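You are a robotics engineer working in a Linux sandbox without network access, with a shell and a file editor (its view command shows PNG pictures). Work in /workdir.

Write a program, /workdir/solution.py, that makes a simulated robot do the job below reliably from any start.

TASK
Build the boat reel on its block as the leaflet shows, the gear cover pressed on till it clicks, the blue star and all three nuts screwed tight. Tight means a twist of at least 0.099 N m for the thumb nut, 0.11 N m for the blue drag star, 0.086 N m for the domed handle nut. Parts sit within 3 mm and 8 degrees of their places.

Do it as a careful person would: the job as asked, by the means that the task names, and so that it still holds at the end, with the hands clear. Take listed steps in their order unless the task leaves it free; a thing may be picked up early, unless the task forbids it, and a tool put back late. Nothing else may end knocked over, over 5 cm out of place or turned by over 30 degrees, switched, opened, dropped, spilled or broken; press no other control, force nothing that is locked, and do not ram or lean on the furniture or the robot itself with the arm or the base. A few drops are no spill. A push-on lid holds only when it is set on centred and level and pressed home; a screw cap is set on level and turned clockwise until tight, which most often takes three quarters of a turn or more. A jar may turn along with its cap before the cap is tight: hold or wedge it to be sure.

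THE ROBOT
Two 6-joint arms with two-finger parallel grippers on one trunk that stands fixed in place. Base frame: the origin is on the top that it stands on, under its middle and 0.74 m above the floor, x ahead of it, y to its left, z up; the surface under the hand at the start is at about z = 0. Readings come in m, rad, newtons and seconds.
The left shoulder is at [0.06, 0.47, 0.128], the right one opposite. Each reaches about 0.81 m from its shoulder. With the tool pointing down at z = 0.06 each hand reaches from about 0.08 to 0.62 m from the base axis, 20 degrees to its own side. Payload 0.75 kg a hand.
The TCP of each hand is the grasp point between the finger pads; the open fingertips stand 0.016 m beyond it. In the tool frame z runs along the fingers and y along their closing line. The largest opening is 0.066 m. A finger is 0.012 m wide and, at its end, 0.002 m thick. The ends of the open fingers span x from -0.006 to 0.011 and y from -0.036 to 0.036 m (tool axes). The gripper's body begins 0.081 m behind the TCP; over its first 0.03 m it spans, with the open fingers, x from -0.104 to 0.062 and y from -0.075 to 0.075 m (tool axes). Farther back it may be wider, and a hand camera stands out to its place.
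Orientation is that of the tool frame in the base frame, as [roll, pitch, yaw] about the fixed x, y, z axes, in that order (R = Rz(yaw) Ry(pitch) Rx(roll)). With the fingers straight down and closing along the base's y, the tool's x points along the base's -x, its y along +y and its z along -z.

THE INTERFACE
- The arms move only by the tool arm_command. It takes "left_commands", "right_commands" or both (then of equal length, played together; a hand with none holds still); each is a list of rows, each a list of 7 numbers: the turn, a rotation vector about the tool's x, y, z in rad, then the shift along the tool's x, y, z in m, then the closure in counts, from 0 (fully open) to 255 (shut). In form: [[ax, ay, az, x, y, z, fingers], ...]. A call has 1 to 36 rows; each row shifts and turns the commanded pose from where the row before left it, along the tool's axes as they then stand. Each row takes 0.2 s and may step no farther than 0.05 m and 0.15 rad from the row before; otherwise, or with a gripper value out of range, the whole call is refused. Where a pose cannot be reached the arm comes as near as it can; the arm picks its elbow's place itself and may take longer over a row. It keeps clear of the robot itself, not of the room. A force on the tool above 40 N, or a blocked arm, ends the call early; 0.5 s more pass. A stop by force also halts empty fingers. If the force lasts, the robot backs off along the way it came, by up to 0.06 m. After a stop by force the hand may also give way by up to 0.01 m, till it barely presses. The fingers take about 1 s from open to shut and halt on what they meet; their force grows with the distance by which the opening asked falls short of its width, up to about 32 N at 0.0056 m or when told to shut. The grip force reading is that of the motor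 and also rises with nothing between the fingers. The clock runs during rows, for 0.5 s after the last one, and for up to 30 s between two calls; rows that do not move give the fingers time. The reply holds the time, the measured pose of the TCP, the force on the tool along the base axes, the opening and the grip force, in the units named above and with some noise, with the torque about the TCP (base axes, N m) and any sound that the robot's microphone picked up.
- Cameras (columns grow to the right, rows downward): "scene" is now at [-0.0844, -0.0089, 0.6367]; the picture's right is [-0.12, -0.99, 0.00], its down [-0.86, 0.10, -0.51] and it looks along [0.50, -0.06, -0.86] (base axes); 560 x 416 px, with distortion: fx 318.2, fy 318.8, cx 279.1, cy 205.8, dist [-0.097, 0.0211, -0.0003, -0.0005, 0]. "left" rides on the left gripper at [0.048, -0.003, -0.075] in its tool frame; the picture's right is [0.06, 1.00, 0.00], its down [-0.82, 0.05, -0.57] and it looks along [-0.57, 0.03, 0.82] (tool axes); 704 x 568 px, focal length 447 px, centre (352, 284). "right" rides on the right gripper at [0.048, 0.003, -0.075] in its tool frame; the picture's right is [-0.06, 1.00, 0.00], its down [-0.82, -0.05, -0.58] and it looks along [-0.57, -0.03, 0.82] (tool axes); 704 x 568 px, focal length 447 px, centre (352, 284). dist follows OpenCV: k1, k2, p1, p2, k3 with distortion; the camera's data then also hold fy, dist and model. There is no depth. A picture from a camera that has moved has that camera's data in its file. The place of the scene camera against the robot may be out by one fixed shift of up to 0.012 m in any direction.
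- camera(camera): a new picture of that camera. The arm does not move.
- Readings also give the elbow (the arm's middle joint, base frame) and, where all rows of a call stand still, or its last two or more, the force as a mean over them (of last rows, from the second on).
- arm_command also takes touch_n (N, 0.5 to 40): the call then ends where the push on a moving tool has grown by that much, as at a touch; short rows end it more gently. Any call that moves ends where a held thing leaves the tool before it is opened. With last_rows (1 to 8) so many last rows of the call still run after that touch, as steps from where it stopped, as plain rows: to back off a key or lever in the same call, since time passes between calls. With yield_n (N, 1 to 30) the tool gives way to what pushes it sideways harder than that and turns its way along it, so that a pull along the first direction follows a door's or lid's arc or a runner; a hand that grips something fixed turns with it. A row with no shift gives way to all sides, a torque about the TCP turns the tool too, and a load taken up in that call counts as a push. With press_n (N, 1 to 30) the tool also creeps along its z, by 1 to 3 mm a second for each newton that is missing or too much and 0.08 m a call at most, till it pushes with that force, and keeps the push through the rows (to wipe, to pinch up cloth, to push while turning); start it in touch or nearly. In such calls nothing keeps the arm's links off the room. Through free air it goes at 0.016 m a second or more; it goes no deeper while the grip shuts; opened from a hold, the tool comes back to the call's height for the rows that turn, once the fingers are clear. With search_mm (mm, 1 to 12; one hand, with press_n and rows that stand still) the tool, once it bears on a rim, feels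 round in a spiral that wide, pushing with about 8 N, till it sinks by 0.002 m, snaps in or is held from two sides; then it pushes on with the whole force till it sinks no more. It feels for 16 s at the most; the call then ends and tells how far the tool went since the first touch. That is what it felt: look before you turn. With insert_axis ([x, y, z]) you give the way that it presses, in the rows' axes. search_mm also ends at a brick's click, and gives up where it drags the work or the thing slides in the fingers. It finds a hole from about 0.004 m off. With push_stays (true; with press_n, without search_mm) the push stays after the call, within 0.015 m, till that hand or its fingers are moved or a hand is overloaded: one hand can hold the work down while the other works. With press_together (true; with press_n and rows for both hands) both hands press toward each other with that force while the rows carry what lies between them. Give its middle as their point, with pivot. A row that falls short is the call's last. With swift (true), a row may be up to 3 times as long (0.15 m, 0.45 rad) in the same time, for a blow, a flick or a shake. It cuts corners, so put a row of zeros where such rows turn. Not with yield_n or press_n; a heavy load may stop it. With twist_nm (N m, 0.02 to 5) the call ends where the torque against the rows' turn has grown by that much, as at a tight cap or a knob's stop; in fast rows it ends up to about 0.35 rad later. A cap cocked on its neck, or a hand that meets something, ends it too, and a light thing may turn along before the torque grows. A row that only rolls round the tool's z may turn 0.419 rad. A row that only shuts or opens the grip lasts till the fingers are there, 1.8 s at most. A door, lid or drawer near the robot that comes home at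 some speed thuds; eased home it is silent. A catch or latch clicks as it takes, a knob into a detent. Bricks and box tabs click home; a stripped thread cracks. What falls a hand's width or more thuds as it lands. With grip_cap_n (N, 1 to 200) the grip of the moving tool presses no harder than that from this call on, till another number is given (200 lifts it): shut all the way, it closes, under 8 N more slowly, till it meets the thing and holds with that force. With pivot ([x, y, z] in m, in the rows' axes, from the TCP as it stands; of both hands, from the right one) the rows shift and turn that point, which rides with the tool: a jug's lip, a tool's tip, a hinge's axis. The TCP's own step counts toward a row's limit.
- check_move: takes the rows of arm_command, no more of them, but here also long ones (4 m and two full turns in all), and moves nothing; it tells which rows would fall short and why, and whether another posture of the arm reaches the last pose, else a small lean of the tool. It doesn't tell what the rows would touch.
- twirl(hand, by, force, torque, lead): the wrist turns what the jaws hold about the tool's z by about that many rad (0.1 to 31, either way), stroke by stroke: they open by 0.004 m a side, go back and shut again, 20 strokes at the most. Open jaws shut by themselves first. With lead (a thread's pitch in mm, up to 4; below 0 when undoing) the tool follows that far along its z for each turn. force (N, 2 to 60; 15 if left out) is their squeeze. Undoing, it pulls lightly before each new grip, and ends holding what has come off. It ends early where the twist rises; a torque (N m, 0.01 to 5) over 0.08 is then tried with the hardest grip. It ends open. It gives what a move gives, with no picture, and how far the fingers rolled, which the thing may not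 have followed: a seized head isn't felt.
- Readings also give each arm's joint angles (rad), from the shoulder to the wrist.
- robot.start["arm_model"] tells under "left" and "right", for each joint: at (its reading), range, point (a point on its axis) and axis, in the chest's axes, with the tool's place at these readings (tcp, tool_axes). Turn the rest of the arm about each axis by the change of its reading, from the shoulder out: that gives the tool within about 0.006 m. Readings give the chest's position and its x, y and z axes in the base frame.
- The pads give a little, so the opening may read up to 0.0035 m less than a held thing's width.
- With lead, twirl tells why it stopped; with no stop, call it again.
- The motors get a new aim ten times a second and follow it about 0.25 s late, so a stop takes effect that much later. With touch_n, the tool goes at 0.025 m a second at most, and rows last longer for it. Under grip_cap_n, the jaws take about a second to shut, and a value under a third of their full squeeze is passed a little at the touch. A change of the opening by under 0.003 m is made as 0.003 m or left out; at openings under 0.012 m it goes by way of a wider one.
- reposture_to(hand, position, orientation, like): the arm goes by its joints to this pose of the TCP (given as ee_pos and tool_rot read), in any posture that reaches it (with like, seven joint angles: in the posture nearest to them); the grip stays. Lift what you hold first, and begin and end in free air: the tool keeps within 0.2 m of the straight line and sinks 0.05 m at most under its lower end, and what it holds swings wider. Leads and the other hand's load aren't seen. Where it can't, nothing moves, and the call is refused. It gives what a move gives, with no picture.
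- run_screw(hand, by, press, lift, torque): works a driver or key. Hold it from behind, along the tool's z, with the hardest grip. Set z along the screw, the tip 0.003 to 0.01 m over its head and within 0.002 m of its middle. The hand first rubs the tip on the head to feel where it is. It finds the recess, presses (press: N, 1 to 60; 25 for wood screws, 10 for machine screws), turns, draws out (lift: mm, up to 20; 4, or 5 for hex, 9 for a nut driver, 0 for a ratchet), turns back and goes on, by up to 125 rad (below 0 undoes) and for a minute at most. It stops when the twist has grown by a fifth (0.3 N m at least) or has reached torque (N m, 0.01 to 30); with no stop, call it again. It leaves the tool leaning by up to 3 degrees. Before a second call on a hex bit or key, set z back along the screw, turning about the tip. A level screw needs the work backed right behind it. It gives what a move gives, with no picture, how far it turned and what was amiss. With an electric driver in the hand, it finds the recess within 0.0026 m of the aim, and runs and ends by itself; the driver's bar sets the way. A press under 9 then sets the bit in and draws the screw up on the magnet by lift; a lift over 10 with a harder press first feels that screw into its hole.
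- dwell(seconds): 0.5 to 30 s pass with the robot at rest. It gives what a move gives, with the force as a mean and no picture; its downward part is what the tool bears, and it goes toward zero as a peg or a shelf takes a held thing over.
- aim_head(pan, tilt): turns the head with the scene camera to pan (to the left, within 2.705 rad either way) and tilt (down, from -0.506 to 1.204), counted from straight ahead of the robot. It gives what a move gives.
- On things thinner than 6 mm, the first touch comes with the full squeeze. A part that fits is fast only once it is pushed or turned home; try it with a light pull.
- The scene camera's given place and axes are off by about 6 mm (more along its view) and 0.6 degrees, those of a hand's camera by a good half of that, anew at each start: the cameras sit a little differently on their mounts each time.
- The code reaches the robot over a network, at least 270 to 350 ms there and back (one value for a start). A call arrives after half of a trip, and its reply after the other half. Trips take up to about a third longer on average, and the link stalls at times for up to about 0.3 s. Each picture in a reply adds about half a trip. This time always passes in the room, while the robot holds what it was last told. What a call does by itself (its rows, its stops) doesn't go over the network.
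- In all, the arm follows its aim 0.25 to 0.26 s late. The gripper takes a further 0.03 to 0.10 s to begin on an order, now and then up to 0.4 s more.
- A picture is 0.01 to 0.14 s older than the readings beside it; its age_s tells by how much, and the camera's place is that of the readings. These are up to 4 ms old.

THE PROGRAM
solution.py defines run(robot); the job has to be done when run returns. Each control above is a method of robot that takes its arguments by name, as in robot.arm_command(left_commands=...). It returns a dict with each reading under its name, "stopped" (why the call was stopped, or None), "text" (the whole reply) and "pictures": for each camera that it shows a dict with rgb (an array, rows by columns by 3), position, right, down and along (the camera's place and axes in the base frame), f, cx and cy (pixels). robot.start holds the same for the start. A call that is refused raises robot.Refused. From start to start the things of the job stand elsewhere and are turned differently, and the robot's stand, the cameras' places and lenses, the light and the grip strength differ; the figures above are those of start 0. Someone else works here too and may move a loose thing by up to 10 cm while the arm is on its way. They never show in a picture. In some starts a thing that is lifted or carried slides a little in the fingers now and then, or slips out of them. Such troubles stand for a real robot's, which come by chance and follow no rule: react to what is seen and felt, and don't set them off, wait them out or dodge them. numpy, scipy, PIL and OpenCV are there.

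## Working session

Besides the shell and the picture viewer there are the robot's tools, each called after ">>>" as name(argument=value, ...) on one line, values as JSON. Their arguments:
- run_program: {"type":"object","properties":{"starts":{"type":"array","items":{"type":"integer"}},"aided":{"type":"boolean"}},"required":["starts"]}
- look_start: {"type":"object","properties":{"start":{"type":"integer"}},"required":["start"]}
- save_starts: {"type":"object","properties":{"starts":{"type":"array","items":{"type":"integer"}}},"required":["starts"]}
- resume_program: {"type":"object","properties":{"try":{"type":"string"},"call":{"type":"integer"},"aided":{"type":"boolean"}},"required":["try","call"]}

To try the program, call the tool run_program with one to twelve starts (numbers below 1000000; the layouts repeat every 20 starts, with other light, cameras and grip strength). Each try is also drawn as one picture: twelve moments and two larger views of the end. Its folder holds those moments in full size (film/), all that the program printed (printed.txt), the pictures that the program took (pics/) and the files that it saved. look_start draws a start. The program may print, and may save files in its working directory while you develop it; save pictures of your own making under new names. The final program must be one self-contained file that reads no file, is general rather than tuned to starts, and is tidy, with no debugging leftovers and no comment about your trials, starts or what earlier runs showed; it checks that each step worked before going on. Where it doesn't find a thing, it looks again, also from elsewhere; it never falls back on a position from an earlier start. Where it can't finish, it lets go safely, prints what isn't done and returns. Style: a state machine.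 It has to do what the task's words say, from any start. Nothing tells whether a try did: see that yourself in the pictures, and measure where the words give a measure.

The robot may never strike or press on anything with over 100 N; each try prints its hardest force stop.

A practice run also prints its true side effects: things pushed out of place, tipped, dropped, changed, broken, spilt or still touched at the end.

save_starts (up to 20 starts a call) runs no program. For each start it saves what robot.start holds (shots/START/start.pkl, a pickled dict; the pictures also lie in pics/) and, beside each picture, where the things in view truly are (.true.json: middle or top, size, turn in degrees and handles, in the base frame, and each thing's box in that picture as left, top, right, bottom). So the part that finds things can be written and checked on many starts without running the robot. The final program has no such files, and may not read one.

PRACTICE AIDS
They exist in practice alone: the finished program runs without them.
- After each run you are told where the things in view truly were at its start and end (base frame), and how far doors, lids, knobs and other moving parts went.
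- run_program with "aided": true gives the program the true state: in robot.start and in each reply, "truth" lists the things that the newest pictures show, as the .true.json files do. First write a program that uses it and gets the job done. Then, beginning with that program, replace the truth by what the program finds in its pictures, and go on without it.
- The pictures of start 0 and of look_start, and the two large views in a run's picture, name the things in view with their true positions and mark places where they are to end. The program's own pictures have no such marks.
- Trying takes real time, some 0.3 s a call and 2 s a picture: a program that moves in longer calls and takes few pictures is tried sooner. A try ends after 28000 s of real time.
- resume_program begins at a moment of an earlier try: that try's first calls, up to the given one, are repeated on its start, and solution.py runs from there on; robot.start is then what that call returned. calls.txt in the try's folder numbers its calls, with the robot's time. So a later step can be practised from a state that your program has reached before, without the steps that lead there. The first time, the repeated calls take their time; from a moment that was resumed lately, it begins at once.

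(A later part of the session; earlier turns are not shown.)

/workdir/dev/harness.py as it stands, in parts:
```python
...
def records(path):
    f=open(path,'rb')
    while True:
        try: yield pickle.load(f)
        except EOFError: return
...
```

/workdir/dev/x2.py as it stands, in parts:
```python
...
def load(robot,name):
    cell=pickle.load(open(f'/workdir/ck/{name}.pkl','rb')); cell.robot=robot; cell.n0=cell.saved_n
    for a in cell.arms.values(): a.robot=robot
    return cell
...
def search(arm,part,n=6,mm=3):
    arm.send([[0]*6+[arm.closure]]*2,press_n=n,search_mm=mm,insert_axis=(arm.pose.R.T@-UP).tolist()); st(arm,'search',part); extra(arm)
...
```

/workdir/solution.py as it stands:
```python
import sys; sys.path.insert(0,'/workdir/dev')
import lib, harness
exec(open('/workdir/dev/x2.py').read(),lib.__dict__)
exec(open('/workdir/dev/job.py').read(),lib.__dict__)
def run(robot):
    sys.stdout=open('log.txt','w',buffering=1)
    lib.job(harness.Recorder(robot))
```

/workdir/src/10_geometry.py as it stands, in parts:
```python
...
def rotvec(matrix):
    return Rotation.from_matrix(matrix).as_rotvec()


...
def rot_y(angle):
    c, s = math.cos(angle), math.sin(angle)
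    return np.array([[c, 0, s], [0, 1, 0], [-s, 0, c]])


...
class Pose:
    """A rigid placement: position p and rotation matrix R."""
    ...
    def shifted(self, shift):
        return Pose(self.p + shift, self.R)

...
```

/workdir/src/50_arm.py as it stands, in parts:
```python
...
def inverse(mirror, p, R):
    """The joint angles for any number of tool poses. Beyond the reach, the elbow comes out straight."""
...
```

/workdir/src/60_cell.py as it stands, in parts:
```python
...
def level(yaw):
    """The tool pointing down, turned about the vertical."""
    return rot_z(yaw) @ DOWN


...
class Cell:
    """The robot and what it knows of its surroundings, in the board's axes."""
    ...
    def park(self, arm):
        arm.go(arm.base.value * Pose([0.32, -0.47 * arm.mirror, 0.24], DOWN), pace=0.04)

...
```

>>> run_program(starts=[11], aided=true)

```text
start 11: the program ran to its end; ended at 212 s after 113 calls; force stops 6, the hardest at 56 N; side effects: none; picture: runs/017_start11/film.png
truly, at the start (base frame, m): spool with yellow line middle [0.133, 0.336, 0.02], turned 53.0 degrees; side plate middle [0.24, 0.178, 0.053], turned -90.0 degrees; steel pinion middle [0.271, -0.048, 0.021], turned -103.0 degrees; brass main gear middle [0.33, 0.17, 0.019], turned -90.0 degrees; black drag disc middle [0.325, 0.085, 0.023], turned -90.0 degrees; steel drag disc middle [0.325, 0.0, 0.023], turned -90.0 degrees; brass spacer sleeve middle [0.053, -0.142, 0.008], turned -76.0 degrees; crank handle middle [0.32, -0.15, 0.034], turned -90.0 degrees; thumb nut middle [0.171, 0.264, 0.022], turned -13.0 degrees; thumb nut middle [0.236, 0.264, 0.022], turned 97.0 degrees; black gear cover middle [0.166, -0.342, 0.011], turned 174.0 degrees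; blue drag star middle [0.14, -0.196, 0.026], turned -90.0 degrees; domed handle nut middle [0.193, -0.111, 0.021], turned -99.0 degrees; boat reel frame middle [0.18, -0.008, 0.061], turned -90.0 degrees; boat reel board middle [0.24, 0.0, 0.013], turned -90.0 degrees; boat reel leaflet middle [0.527, 0.044, 0.133], turned -89.0 degrees
truly, at the end (base frame, m): spool with yellow line middle [0.133, 0.336, 0.02], turned 53.0 degrees; side plate middle [0.24, 0.178, 0.053], turned -90.0 degrees; steel pinion middle [0.271, -0.048, 0.021], turned -103.0 degrees; brass main gear middle [0.33, 0.17, 0.019], turned -90.0 degrees; black drag disc middle [0.325, 0.085, 0.023], turned -90.0 degrees; steel drag disc middle [0.325, 0.0, 0.023], turned -90.0 degrees; brass spacer sleeve middle [0.053, -0.142, 0.008], turned -76.0 degrees; crank handle middle [0.32, -0.15, 0.034], turned -90.0 degrees; thumb nut middle [0.171, 0.264, 0.022], turned -13.0 degrees; black gear cover middle [0.166, -0.342, 0.011], turned 174.0 degrees; blue drag star middle [0.14, -0.196, 0.026], turned -90.0 degrees; domed handle nut middle [0.193, -0.111, 0.021], turned -99.0 degrees; boat reel frame middle [0.18, -0.008, 0.061], turned -90.0 degrees; boat reel board middle [0.24, 0.0, 0.013], turned -90.0 degrees; boat reel leaflet middle [0.527, 0.044, 0.133], turned -89.0 degrees
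```

```bash
cd /workdir; cat $(ls -d runs/* | tail -1)/log.txt
```

```text
== checkpoint cal call 41 /workdir/runs/017_start11
  look 1 hover: arm moved [-1.2  -0.87 -0.37] part moved [-0.06 -0.5   0.1  -0.05 -0.11  0.  ] support 0.91/94
  look 2 near: arm moved [-0.07 -0.18  0.03] part moved [ 0.02 -0.08  0.03 -0.03 -0.09 -0.  ] support 0.92/94
  look 3 at: arm moved [-0.07 -0.12  0.  ] part moved [ 0.01 -0.04  0.01 -0.01 -0.05 -0.  ] support 0.93/94
  settled False [  8.66 -13.29 -61.26]
  gripped: t=117 tcp [-112.54  349.86   98.7 ] gap 0.0 f 25.3 F [ 2.  -2.6  5.3]  part [-106.95  336.1     0.23] tilt 0.2 yaw 0.0
  look 4 gripped: arm moved [ 0.04 -0.3  -0.08] part moved [ 0.15  0.31 -0.1   0.05 -0.29  0.01] support 0.94/81
  look 5 lifted: arm moved [0.21 0.09 0.03] part moved [ 0.04 -0.16 -0.    0.5  -0.41  0.02] support 0.13/79
  lifted: t=120 tcp [-112.74  350.35  196.75] gap 0.0 f 25.6 F [-1.6  0.7 -7.2]  part [-108.56  338.24   98.14] tilt 0.4 yaw -0.6
  look 6 over: arm moved [-0.47  0.1   0.05] part moved [ 0.21 -0.07  0.15 -0.04  0.21  0.01] support 0.23/79
  look 7 over2: arm moved [-0.32  0.13  0.07] part moved [ 0.04  0.04 -0.04 -0.03  0.04  0.  ] support 0.29/81
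  settled False
  look 8 over3: arm moved [-0.12 -0.73 -0.73] part moved [ 0.01  0.07  0.02 -0.05  0.01 -0.  ] support 0.26/81
  settled False
  above: t=138 tcp [-44.46   2.2  248.7 ] gap 0.0 f 25.7 F [ 0.2  3.4 -5.9]  part [-58.71   7.62 150.32] tilt 5.7 yaw -89.5
  search: t=151 tcp [-44.87   2.59 169.16] gap 0.0 f 25.7 F [  3.6 -16.8   2.2]  part [-59.25   7.87  70.79] tilt 5.6 yaw -89.7
    |
  look 9 down: arm moved [0.17 0.21 0.22] part moved [-0.04 -0.02  0.1  -0.01 -0.02 -0.  ] support 0.39/74
  released: t=154 tcp [-44.8    2.9  169.68] gap 60.0 f 0.0 F [  4.6 -12.9   1.5]  part [-59.27   7.9   71.21] tilt 5.4 yaw -89.7
  lag after rising [  37.44 -141.61  203.94  163.4  -209.11  130.81]
    |
  lag after reposture [ -0.34  -4.46 -19.3   -0.97   7.02  -2.7 ] bias [  27.19  -56.97  182.2   125.84 -186.09  105.34] t 156.8
  look 10 left: arm moved [-0.28  0.15  0.45] part moved [ 0.59 -0.92  0.87 -1.35  1.9  -0.01] support 0.51/76
  left: t=157 tcp [-29.11   5.38 163.89] gap 60.0 f 0.1 F [-6.2 23.4 -7.1]  part [-58.68   6.99  72.08] tilt 4.9 yaw -89.8
== checkpoint spool call 77 /workdir/runs/017_start11
  look 11 hover: arm moved [ 0.39 -0.11  0.16] part moved [-0.    0.    0.01 -0.01 -0.02  0.03] support 0.83/124
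  look 12 near: arm moved [-0.05  0.14  0.32] part moved [ 0.01 -0.01  0.   -0.02 -0.01 -0.02] support 0.84/125
  look 13 at: arm moved [-0.14  0.12 -0.08] part moved [-0.   -0.01 -0.   -0.01  0.    0.  ] support 0.81/124
  settled False [ 38.97  -4.37 -13.41]
  gripped: t=174 tcp [-38.57 184.03  48.45] gap 0.0 f 24.3 F [-0.9  2.  -0.9]  part [ -0.06 189.55  20.89] tilt 0.1 yaw -0.1
  look 14 gripped: arm moved [-0.19 -0.   -0.15] part moved [-0.2  -0.06 -0.44  0.45 -0.06 -0.18] support 0.69/74
  look 15 lifted: arm moved [-0.12  0.03  0.04] part moved [0.01 0.04 0.01 0.03 0.01 0.01] support 0.01/73
  lifted: t=177 tcp [-61.08 196.9   59.41] gap 0.0 f 24.1 F [ 0.   0.5 -8.5]  part [-25.58 206.84  29.57] tilt 5.9 yaw 10.2
[-0.63 40.11 25.32]
  look 16 over: arm moved [ 0.5  -0.04 -0.12] part moved [-0.03 -0.   -0.04 -0.13  0.01 -0.  ] support 0.02/74
  look 17 over2: arm moved [ 0.07  0.19 -0.05] part moved [-0.    0.04 -0.01  0.05  0.02  0.  ] support 0.02/74
  settled False
  look 18 over3: arm moved [ 0.02  0.27 -0.21] part moved [-0.01 -0.06  0.11  0.22 -0.09 -0.  ] support 0.07/74
  settled False
  above: t=194 tcp [-118.81   55.84  130.22] gap 0.0 f 24.4 F [ 2.1 -8.8  0.2]  part [-82.45  55.76  99.76] tilt 5.9 yaw -7.1
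== checkpoint plate_above call 107 /workdir/runs/017_start11
  search: t=207 tcp [-119.6    55.33   59.01] gap 0.0 f 24.3 F [ 1.1 -0.1  3.7]  part [-83.1   54.93  28.72] tilt 6.0 yaw -6.8
    |left hand out of reach, approached as far as the arm can: row 2 (row 2: the arm would meet the robot's body; short by 0.0 m and 0.0 rad)
    |stops so far: 6, the hardest at 56 N
  look 19 in: arm moved [-0.2   0.19 -0.22] part moved [ 0.01 -0.    0.01 -0.01  0.01  0.  ] support 0.01/74
  released: t=210 tcp [-119.88   56.23   58.3 ] gap 66.0 f 0.0 F [-1.1  4.6  0.6]  part [-83.38  55.77  27.99] tilt 6.0 yaw -7.0
  lag after rising [ 84.23   9.83 -41.48 -58.42  86.62  10.4 ]
    |stops so far: 6, the hardest at 56 N
  lag after reposture [ -0.89 -17.66 -13.54  -0.16   3.17   0.59] bias [ 85.07  83.03  42.2  -14.16 -46.09 -34.66] t 211.8
  look 20 left: arm moved [ 0.02  0.27 -0.02] part moved [-0.33 -0.37 -1.54  0.68  0.7  -0.53] support 0.19/106
  left: t=212 tcp [-121.92   63.13   53.56] gap 66.0 f 0.1 F [-0.7  2.7 -5.1]  part [-83.71  55.4   26.46] tilt 6.4 yaw -7.5
== checkpoint plate call 113 /workdir/runs/017_start11
```

```bash
cd /workdir; python - <<'E'
import sys; sys.path.insert(0,'/workdir/dev')
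from lib import *
import harness
L=list(harness.records('runs/017_start11/rec.pkl'))
for n,(name,kw,r) in enumerate(L):
    if name=='arm_command' and n>41 and n<68:
        ex=[l for l in r['text'].split('\n') if not l.startswith(('left_','right_','t:','chest','head')) and 'joints allow' not in l]
        print(n,len(kw.get('left_commands',[])),r['left_ee_pos'],r['left_ft_force'],np.array(r['left_joint angles']),ex)
E
```

```text
42 1 [0.1923, 0.1516, 0.101] [5.0, -10.2, -1.1] [ 1.18  0.05  0.    1.95 -0.01  1.16 -0.17] []
43 24 [0.1373, 0.3386, 0.0885] [0.6, -0.4, 6.3] [ 1.04 -0.6   0.    2.58 -0.    1.17  1.1 ] []
45 6 [0.1376, 0.3391, 0.0866] [-0.6, -1.4, 5.4] [ 1.04 -0.59  0.    2.59 -0.    1.16  1.09] ["left hand out of reach, approached as far as the arm can: row 1 (row 1: the arm would meet the robot's body; short by 0.012 m and 0.0 rad)"]
47 7 [0.1375, 0.3393, 0.0862] [-1.1, -1.1, 4.9] [ 1.04 -0.59  0.    2.59 -0.    1.16  1.09] ["left hand out of reach, approached as far as the arm can: row 1 (row 1: the arm would meet the robot's body; short by 0.005 m and 0.017 rad)"]
49 7 [0.1355, 0.3413, 0.093] [0.2, -0.1, 5.5] [ 1.05 -0.61  0.    2.57 -0.01  1.2   1.11] ["left hand out of reach, approached as far as the arm can: row 3 (row 3: the arm would meet the robot's body; short by 0.006 m and 0.0 rad)"]
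50 7 [0.1343, 0.3448, 0.1005] [0.4, -1.5, 5.2] [ 1.04 -0.62  0.    2.55 -0.01  1.25  1.1 ] ["left hand out of reach, approached as far as the arm can: row 3 (row 3: the arm would meet the robot's body; short by 0.008 m and 0.0 rad)"]
51 8 [0.1313, 0.3489, 0.1003] [-1.2, -0.9, 5.1] [ 1.03 -0.63  0.    2.56  0.    1.27  1.09] []
52 8 [0.1294, 0.3518, 0.0998] [0.6, -1.1, 4.9] [ 1.04 -0.63  0.    2.56  0.    1.28  1.09] []
53 3 [0.13, 0.3522, 0.099] [2.0, -2.6, 5.3] [ 1.04 -0.63  0.    2.57 -0.    1.28  1.09] []
55 7 [0.1297, 0.3524, 0.1971] [-1.6, 0.7, -7.2] [ 1.04 -0.69  0.    2.26 -0.    1.66  1.08] []
57 22 [0.2003, 0.0025, 0.2514] [-3.1, 14.2, -6.8] [ 1.31  0.76  0.    0.31 -0.09  2.19 -0.25] ['left hand out of reach, approached as far as the arm can: row 16 (row 16: joint 5 at its end (1 is at the shoulder); short by 0.008 m and 0.035 rad)']
59 7 [0.2001, 0.0029, 0.2515] [-1.7, 11.2, -5.7] [ 1.31  0.76  0.    0.31 -0.09  2.2  -0.25] ['left hand out of reach, approached as far as the arm can: row 1 (row 1: joint 5 at its end (1 is at the shoulder); short by 0.018 m and 0.017 rad)']
61 7 [0.1997, 0.0039, 0.2535] [-3.1, 12.9, -4.9] [ 1.31  0.76  0.    0.3  -0.09  2.21 -0.25] ['left hand out of reach, approached as far as the arm can: row 1 (row 1: joint 5 at its end (1 is at the shoulder); short by 0.024 m and 0.035 rad)']
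62 7 [0.1997, 0.0038, 0.2535] [-3.1, 12.0, -4.7] [ 1.31  0.76  0.    0.3  -0.09  2.21 -0.25] ['left hand out of reach, approached as far as the arm can: row 1 (row 1: joint 5 at its end (1 is at the shoulder); short by 0.026 m and 0.035 rad)']
63 7 [0.1996, 0.0038, 0.2535] [-0.3, 1.6, -0.6] [ 1.31  0.76  0.    0.3  -0.09  2.21 -0.25] ['left hand out of reach, approached as far as the arm can: row 1 (row 1: joint 5 at its end (1 is at the shoulder); short by 0.025 m and 0.035 rad)']
64 7 [0.1996, 0.0038, 0.2535] [-0.6, 1.1, -1.0] [ 1.31  0.76  0.    0.3  -0.1   2.21 -0.25] ['left hand out of reach, approached as far as the arm can: row 1 (row 1: joint 5 at its end (1 is at the shoulder); short by 0.025 m and 0.035 rad)']
65 7 [0.1993, 0.0041, 0.2539] [1.2, -2.5, 1.6] [ 1.31  0.76  0.    0.3  -0.09  2.21 -0.25] ['left hand out of reach, approached as far as the arm can: row 1 (row 1: joint 5 at its end (1 is at the shoulder); short by 0.026 m and 0.035 rad)']
67 7 [0.1994, 0.0022, 0.2448] [5.0, -20.8, 6.5] [ 1.31  0.76  0.    0.34 -0.09  2.18 -0.25] ['left hand out of reach, approached as far as the arm can: row 1 (row 1: joint 5 at its end (1 is at the shoulder); short by 0.025 m and 0.035 rad)']
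```

View /workdir/runs/017_start11/film.png

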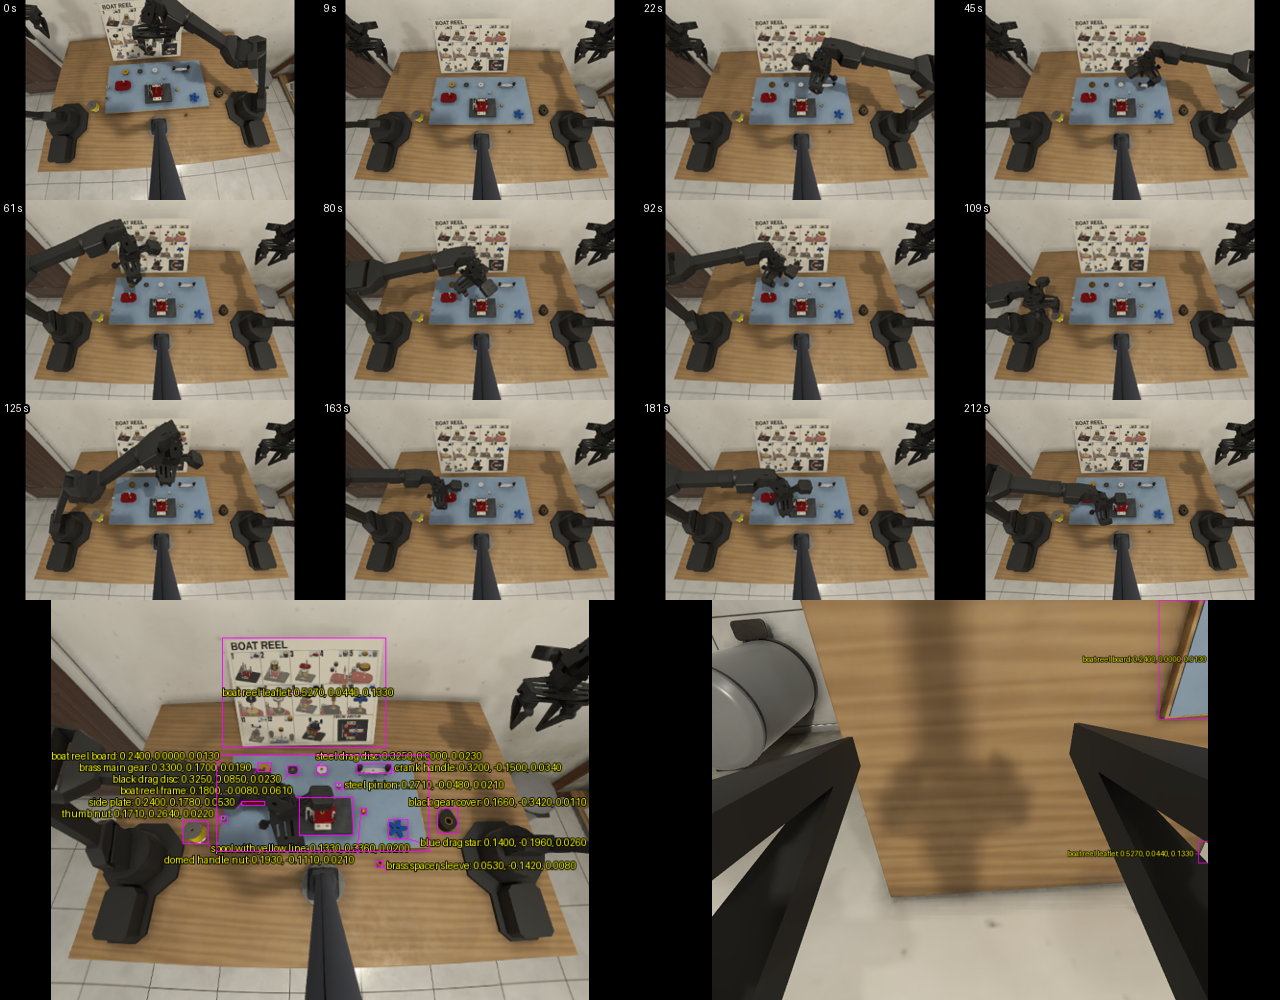

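```bash
cd /workdir; grep -l check_move runs/*/solution.py; grep -h -m6 -i -E "row|reach" runs/003_start0/printed.txt runs/011_start0/printed.txt runs/011_start0/log.txt 2>/dev/null | cut -c1-600; grep -n -B2 -A12 check_move runs/011_start0/solution.py dev/xlib.py | head -60
```

```text
runs/003_start0/solution.py
runs/005_start19/solution.py
runs/005_start2/solution.py
runs/006_start3/solution.py
runs/007_start2/solution.py
{'stopped': None, 'text': 'every row is in reach', 'every row is in reach': '', 'truth': [{'name': 'spool with yellow line', 'centre': [0.159, 0.206, 0.034], 'size': [0.049, 0.049, 0.04], 'yaw': 8.0, 'tilt': 0, 'foot_top_z': [0.014, 0.054]}, {'name': 'side plate', 'centre': [0.29, 0.128, 0.053], 'size': [0.086, 0.057, 0.064], 'yaw': -90.0, 'tilt': 0, 'foot_top_z': [0.021, 0.085]}, {'name': 'steel pinion', 'centre': [0.379, -0.131, 0.021], 'size': [0.013, 0.013, 0.013], 'yaw': 68.0, 'tilt': 0, 'foot_top_z': [0.014, 0.027]}, {'name': 'brass main gear', 'centre': [0.38, 0.12, 0.019], 'size': [0.0
```

```bash
cd /workdir; cat > dev/job.py <<'E'
def job(robot):
    cell=Cell(robot); arm=Arm(robot,'left',cell.belief,Pose()); cell.arms={'left':arm}; cell.park(arm)
    rng=np.random.default_rng(0); out=[]; shown=0
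    while len(out)<500:
        zone=len(out)%3
        p=np.array([[rng.uniform(.03,.25),rng.uniform(.2,.42),rng.uniform(.005,.06)],[rng.uniform(.03,.2),rng.uniform(-.02,.2),rng.uniform(.005,.06)],[rng.uniform(.14,.2),rng.uniform(-.05,.08),rng.uniform(.09,.17)]][zone])
        R=level(rng.uniform(-4,4))@rot_y(rng.choice([0,rng.uniform(-.8,.8)])); g=Pose(p-R[:,2]*TIP,R); q=inverse(-1,g.p,g.R)
        if np.minimum(q-JOINTS_LOW,JOINTS_HIGH-q).min()<0: continue
        rows=[]; a=arm.aim
        for b in (g.shifted(UP*.1),g):
            d=a.inv()*b; rows.append([*map(float,rotvec(d.R)),*map(float,d.p),0]); a=b
        t=robot.check_move(left_commands=rows)['text']; out.append((g.p,g.R,q,t))
        if 'every' not in t and shown<6: print(t); shown+=1
    pickle.dump(out,open('/workdir/dev/reach.pkl','wb'))
E
```

```text
(no output)
```

>>> run_program(starts=[11], aided=true)

```text
start 11: the program ran to its end; ended at 156 s after 501 calls; force stops 0; side effects: none; picture: runs/018_start11/film.png
truly, at the start (base frame, m): spool with yellow line middle [0.133, 0.336, 0.02], turned 53.0 degrees; side plate middle [0.24, 0.178, 0.053], turned -90.0 degrees; steel pinion middle [0.271, -0.048, 0.021], turned -103.0 degrees; brass main gear middle [0.33, 0.17, 0.019], turned -90.0 degrees; black drag disc middle [0.325, 0.085, 0.023], turned -90.0 degrees; steel drag disc middle [0.325, 0.0, 0.023], turned -90.0 degrees; brass spacer sleeve middle [0.053, -0.142, 0.008], turned -76.0 degrees; crank handle middle [0.32, -0.15, 0.034], turned -90.0 degrees; thumb nut middle [0.171, 0.264, 0.022], turned -13.0 degrees; thumb nut middle [0.236, 0.264, 0.022], turned 97.0 degrees; black gear cover middle [0.166, -0.342, 0.011], turned 174.0 degrees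; blue drag star middle [0.14, -0.196, 0.026], turned -90.0 degrees; domed handle nut middle [0.193, -0.111, 0.021], turned -99.0 degrees; boat reel frame middle [0.18, -0.008, 0.061], turned -90.0 degrees; boat reel board middle [0.24, 0.0, 0.013], turned -90.0 degrees; boat reel leaflet middle [0.527, 0.044, 0.133], turned -89.0 degrees
truly, at the end (base frame, m): spool with yellow line middle [0.133, 0.336, 0.02], turned 53.0 degrees; side plate middle [0.24, 0.178, 0.053], turned -90.0 degrees; steel pinion middle [0.271, -0.048, 0.021], turned -103.0 degrees; brass main gear middle [0.33, 0.17, 0.019], turned -90.0 degrees; black drag disc middle [0.325, 0.085, 0.023], turned -90.0 degrees; steel drag disc middle [0.325, 0.0, 0.023], turned -90.0 degrees; brass spacer sleeve middle [0.053, -0.142, 0.008], turned -76.0 degrees; crank handle middle [0.32, -0.15, 0.034], turned -90.0 degrees; thumb nut middle [0.171, 0.264, 0.022], turned -13.0 degrees; thumb nut middle [0.236, 0.264, 0.022], turned 97.0 degrees; black gear cover middle [0.166, -0.342, 0.011], turned 174.0 degrees; blue drag star middle [0.14, -0.196, 0.026], turned -90.0 degrees; domed handle nut middle [0.193, -0.111, 0.021], turned -99.0 degrees; boat reel frame middle [0.18, -0.008, 0.061], turned -90.0 degrees; boat reel board middle [0.24, 0.0, 0.013], turned -90.0 degrees; boat reel leaflet middle [0.527, 0.044, 0.133], turned -89.0 degrees
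```

```bash
cd /workdir; cat $(ls -d runs/* | tail -1)/log.txt | cut -c1-500; python - <<'E'
import sys; sys.path.insert(0,'/workdir/dev')
from lib import *
import re,collections
D=pickle.load(open('dev/reach.pkl','rb'))
print(collections.Counter(re.sub(r'[-0-9.]+','#',d[3])[:150] for d in D).most_common(12))
E
```

```text
left hand would fall short: row 1, 2 (row 1: the arm would meet the other arm; short by 0.107 m and 0.244 rad; no clear posture reaches the last pose from here; it does with the tool turned by [-0.035, -0.227, -0.105] rad about the base axes)
left hand would fall short: row 1, 2 (row 1: the arm would meet the other arm; short by 0.036 m and 0.175 rad; no clear posture reaches the last pose from here; it does with the tool turned by [-0.244, -0.087, 0.017] rad about the base axes)
left hand would fall short: row 1, 2 (row 1: the arm would meet the other arm; short by 0.009 m and 0.035 rad; another posture of the arm reaches the last pose)
left hand would fall short: row 1, 2 (row 1: joint 6 at its end (1 is at the shoulder); short by 0.022 m and 0.244 rad; another posture of the arm reaches the last pose)
left hand would fall short: row 1, 2 (row 1: joint 6 at its end (1 is at the shoulder); short by 0.139 m and 0.82 rad; another posture of the arm reaches the last pose)
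left hand would fall short: row 1, 2 (row 1: joint 6 at its end (1 is at the shoulder); short by 0.074 m and 0.75 rad; another posture of the arm reaches the last pose)
[('every row is in reach', 298), ('left hand would fall short: row #, # (row #: joint # at its end (# is at the shoulder); short by # m and # rad; another posture of the arm reaches the', 86), ("left hand would fall short: row # (row #: the arm would meet the robot's body; short by # m and # rad; no clear posture reaches the last pose from her", 37), ('left hand would fall short: row #, # (row #: the arm would meet the other arm; short by # m and # rad; no clear posture reaches the last pose from her', 18), ('left hand would fall short: row #, # (row #: the arm would meet the other arm; short by # m and # rad; another posture of the arm reaches the last pos', 18), ('left hand would fall short: row # (row #: the arm would meet the other arm; short by # m and # rad; another posture of the arm reaches the last pose)', 16), ('left hand would fall short: row #, # (row #: joint # at its end (# is at the shoulder); short by # m and # rad; no clear posture reaches the last pose', 15), ('left hand would fall short: row # (row #: the arm would meet the other arm; short by # m and # rad; no clear posture reaches the last pose from here; ', 11), ("left hand would fall short: row #, # (row #: the arm would meet the robot's body; short by # m and # rad; no clear posture reaches the last pose from ", 1)]
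```

```bash
cd /workdir; python - <<'E'
import sys; sys.path.insert(0,'/workdir/dev')
from lib import *
import re,collections
D=pickle.load(open('dev/reach.pkl','rb'))
rows=[]
for p,R,q,t in D:
    if 'every' in t: ok=1
    elif "robot's body" in t: ok=0
    else: continue
    g=Pose(p,R); w=p-R[:,2]*HAND
    P={'tip':g(np.array([[0,y,.016] for y in(-.036,.036)])),'rail':g(np.array([[x,y,z] for x in(-.028,.028) for y in(-.075,0,.075) for z in(-.07,-.095)])),'hous':g(np.array([[-.104,y,z] for y in(-.022,.022) for z in(-.085,-.14)])),'cam':g(np.array([[.062,y,z] for y in(-.015,.015) for z in(-.065,-.095)]))}
    c=np.array([.06,.47]) if p[1]>.2 else np.zeros(2)
    rows.append((ok,p[1]>.2,np.hypot(*(w[:2]-[.06,.47])),w[2],q[2],*[np.linalg.norm(v[:,:2]-c,axis=1).min() for v in P.values()],*[v[np.linalg.norm(v[:,:2]-c,axis=1).argmin(),2] for v in P.values()],float(re.search(r'short by ([0-9.]+)',t).group(1)) if not ok else 0))
A=np.array(rows,float)
print('ok near rw zw q2 | dist tip rail hous cam | z tip rail hous cam | short')
B=A[A[:,1]==1]; B=B[np.argsort(B[:,5:9].min(1))]
for r in B[:62]: print(int(r[0]),(r[2:]*1e3).round().astype(int))
print('far bad',(A[(A[:,1]==0)&(A[:,0]==0)][:,2:]*1e3).round(), 'min ok',A[(A[:,1]==0)&(A[:,0]==1)][:,5:9].min(0)*1e3)
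print('rest bad',(B[62:][B[62:,0]==0][:,2:]*1e3).round())
E
```

```text
ok near rw zw q2 | dist tip rail hous cam | z tip rail hous cam | short
0 [  71  262 2832   41   12   84  105   46  132  147  127   76]
0 [  71  250 2869   36   15  102   93   34  120  135  115   90]
0 [  96  244 2836   63   16   98  121   28  114  129  109   78]
0 [  81  236 2887   79   55  182   17   21  107  122  102   71]
0 [ 100  269 2760   74   57  188   20   55  144  142  143   47]
0 [  62  247 2892   27   23  102   85   31  117  132  112    4]
0 [ 105  262 2768   71   28  113  123   46  132  147  127   41]
0 [ 100  247 2819   64   28  119  112   31  143  189  111   65]
0 [  51  253 2887   73   36  141   31   43  145  218  108   91]
0 [ 114  248 2785   80   35  114  132   32  118  133  113   59]
0 [ 116  238 2803   82   38  117  134   22  108  123  103   63]
0 [ 113  222 2847   81   39  125  125    7   91   99  123   79]
0 [ 142  233 2746   56   41   59  139   34  124  218   85   82]
0 [ 123  273 2699   93   45  184   93   57  143  158  138   27]
0 [ 121  192 2883  126   46  140  104    9   89  197   45   68]
0 [ 125  213 2832  135   46  105  131   51  116   58  176   22]
0 [ 118  245 2781   82   50  140  122   29  115  130  110   63]
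0 [ 209  170 2619   58  101  203   73   13   95   16  114  100]
0 [ 129  223 2803   93   58  153  127    7   93  108   88   83]
0 [ 157  227 2717   73   59   65  157   26  116  158   79   63]
0 [ 133  240 2756  106   60   87  169   25  111  126  106   60]
0 [ 141  274 2653  124   87   62  189   59  145  160  140    4]
0 [ 137  234 2757  133   63  157  122   43  129  229   86   25]
0 [ 196  199 2634   74   65   86  152   39  121  183   57   56]
0 [ 145  236 2731  112   65  126  166   20  106  121  101   65]
1 [ 176  259 2596  173  149   70  236   44  130  145  125    0]
0 [ 139  193 2827  163   71  153  123   33   97  218   74   30]
0 [ 162  235 2685  116   71  161  136   48  158   83  176   30]
0 [ 149  249 2692  112   72  179  137   33  145  130  147   31]
0 [ 149  252 2686  109   81  222   83   38  127  127  126   47]
1 [ 134  253 2723  154  115  243   81   38  146  202  143    0]
0 [ 148  226 2744  144   82  211  119   14  118  187  111   31]
0 [ 182  219 2654  120   84  127  183   12  102  191   72   54]
1 [ 172  236 2654  154  116   84  220   20  106  121  101    0]
0 [ 169  244 2649  124   85  150  168   34  124  208   99   22]
1 [ 155  252 2671  132   89   87  196   36  122  137  117    0]
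0 [ 161  237 2685  125   88  179  155   21  107  122  102   38]
1 [ 178  270 2568  124   88  228  122   58  148  138  149    0]
1 [ 148  255 2680  135  102  239   88   40  126  141  121    0]
1 [ 190  261 2551  179  146   89  244   46  132  147  127    0]
0 [ 168  240 2658  138   90  128  195   24  110  125  105   10]
1 [ 179  265 2574  218  164   90  256   55  157  184  177    0]
0 [ 132  205 2828  196  107   90  202   19  100  100  147   22]
0 [ 170  247 2636  141   93  124  200   32  118  133  113    4]
1 [ 173  261 2600  138   94  206  154   46  132  147  127    0]
1 [ 172  245 2636  137   94  163  181   29  115  130  110    0]
1 [ 156  267 2634  160  128  261   95   51  137  152  132    0]
1 [ 156  258 2656  141  107  245   96   42  128  143  123    0]
0 [ 174  237 2645  145   97  129  203   21  107  122  102    8]
1 [ 176  237 2640  141   97  162  187   21  107  122  102    0]
1 [ 174  222 2674  155   97  180  159   28  115  214   74    0]
1 [ 156  241 2691  140  105  244   98   25  111  126  106    0]
1 [ 173  225 2672  142   98  191  161   12   92  183   82    0]
1 [ 158  245 2675  143  104  245  102   30  140  187  140    0]
0 [ 160  232 2696  143  105  245  104   16  102  117   97   13]
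1 [ 183  233 2628  152  108  249  134   17  104  115  100    0]
1 [ 166  249 2647  148  109  250  109   33  119  134  114    0]
1 [ 186  252 2582  150  112  202  177   36  122  137  117    0]
1 [ 189  231 2612  153  112  211  175   15  101  116   96    0]
1 [ 187  257 2570  151  114  196  182   41  127  142  122    0]
1 [ 187  260 2564  151  115  195  182   44  130  145  125    0]
1 [ 210  223 2559  192  152  118  257    7   93  108   88    0]
far bad [] min ok [64.16 76.38 46.92 95.38]
rest bad []
```

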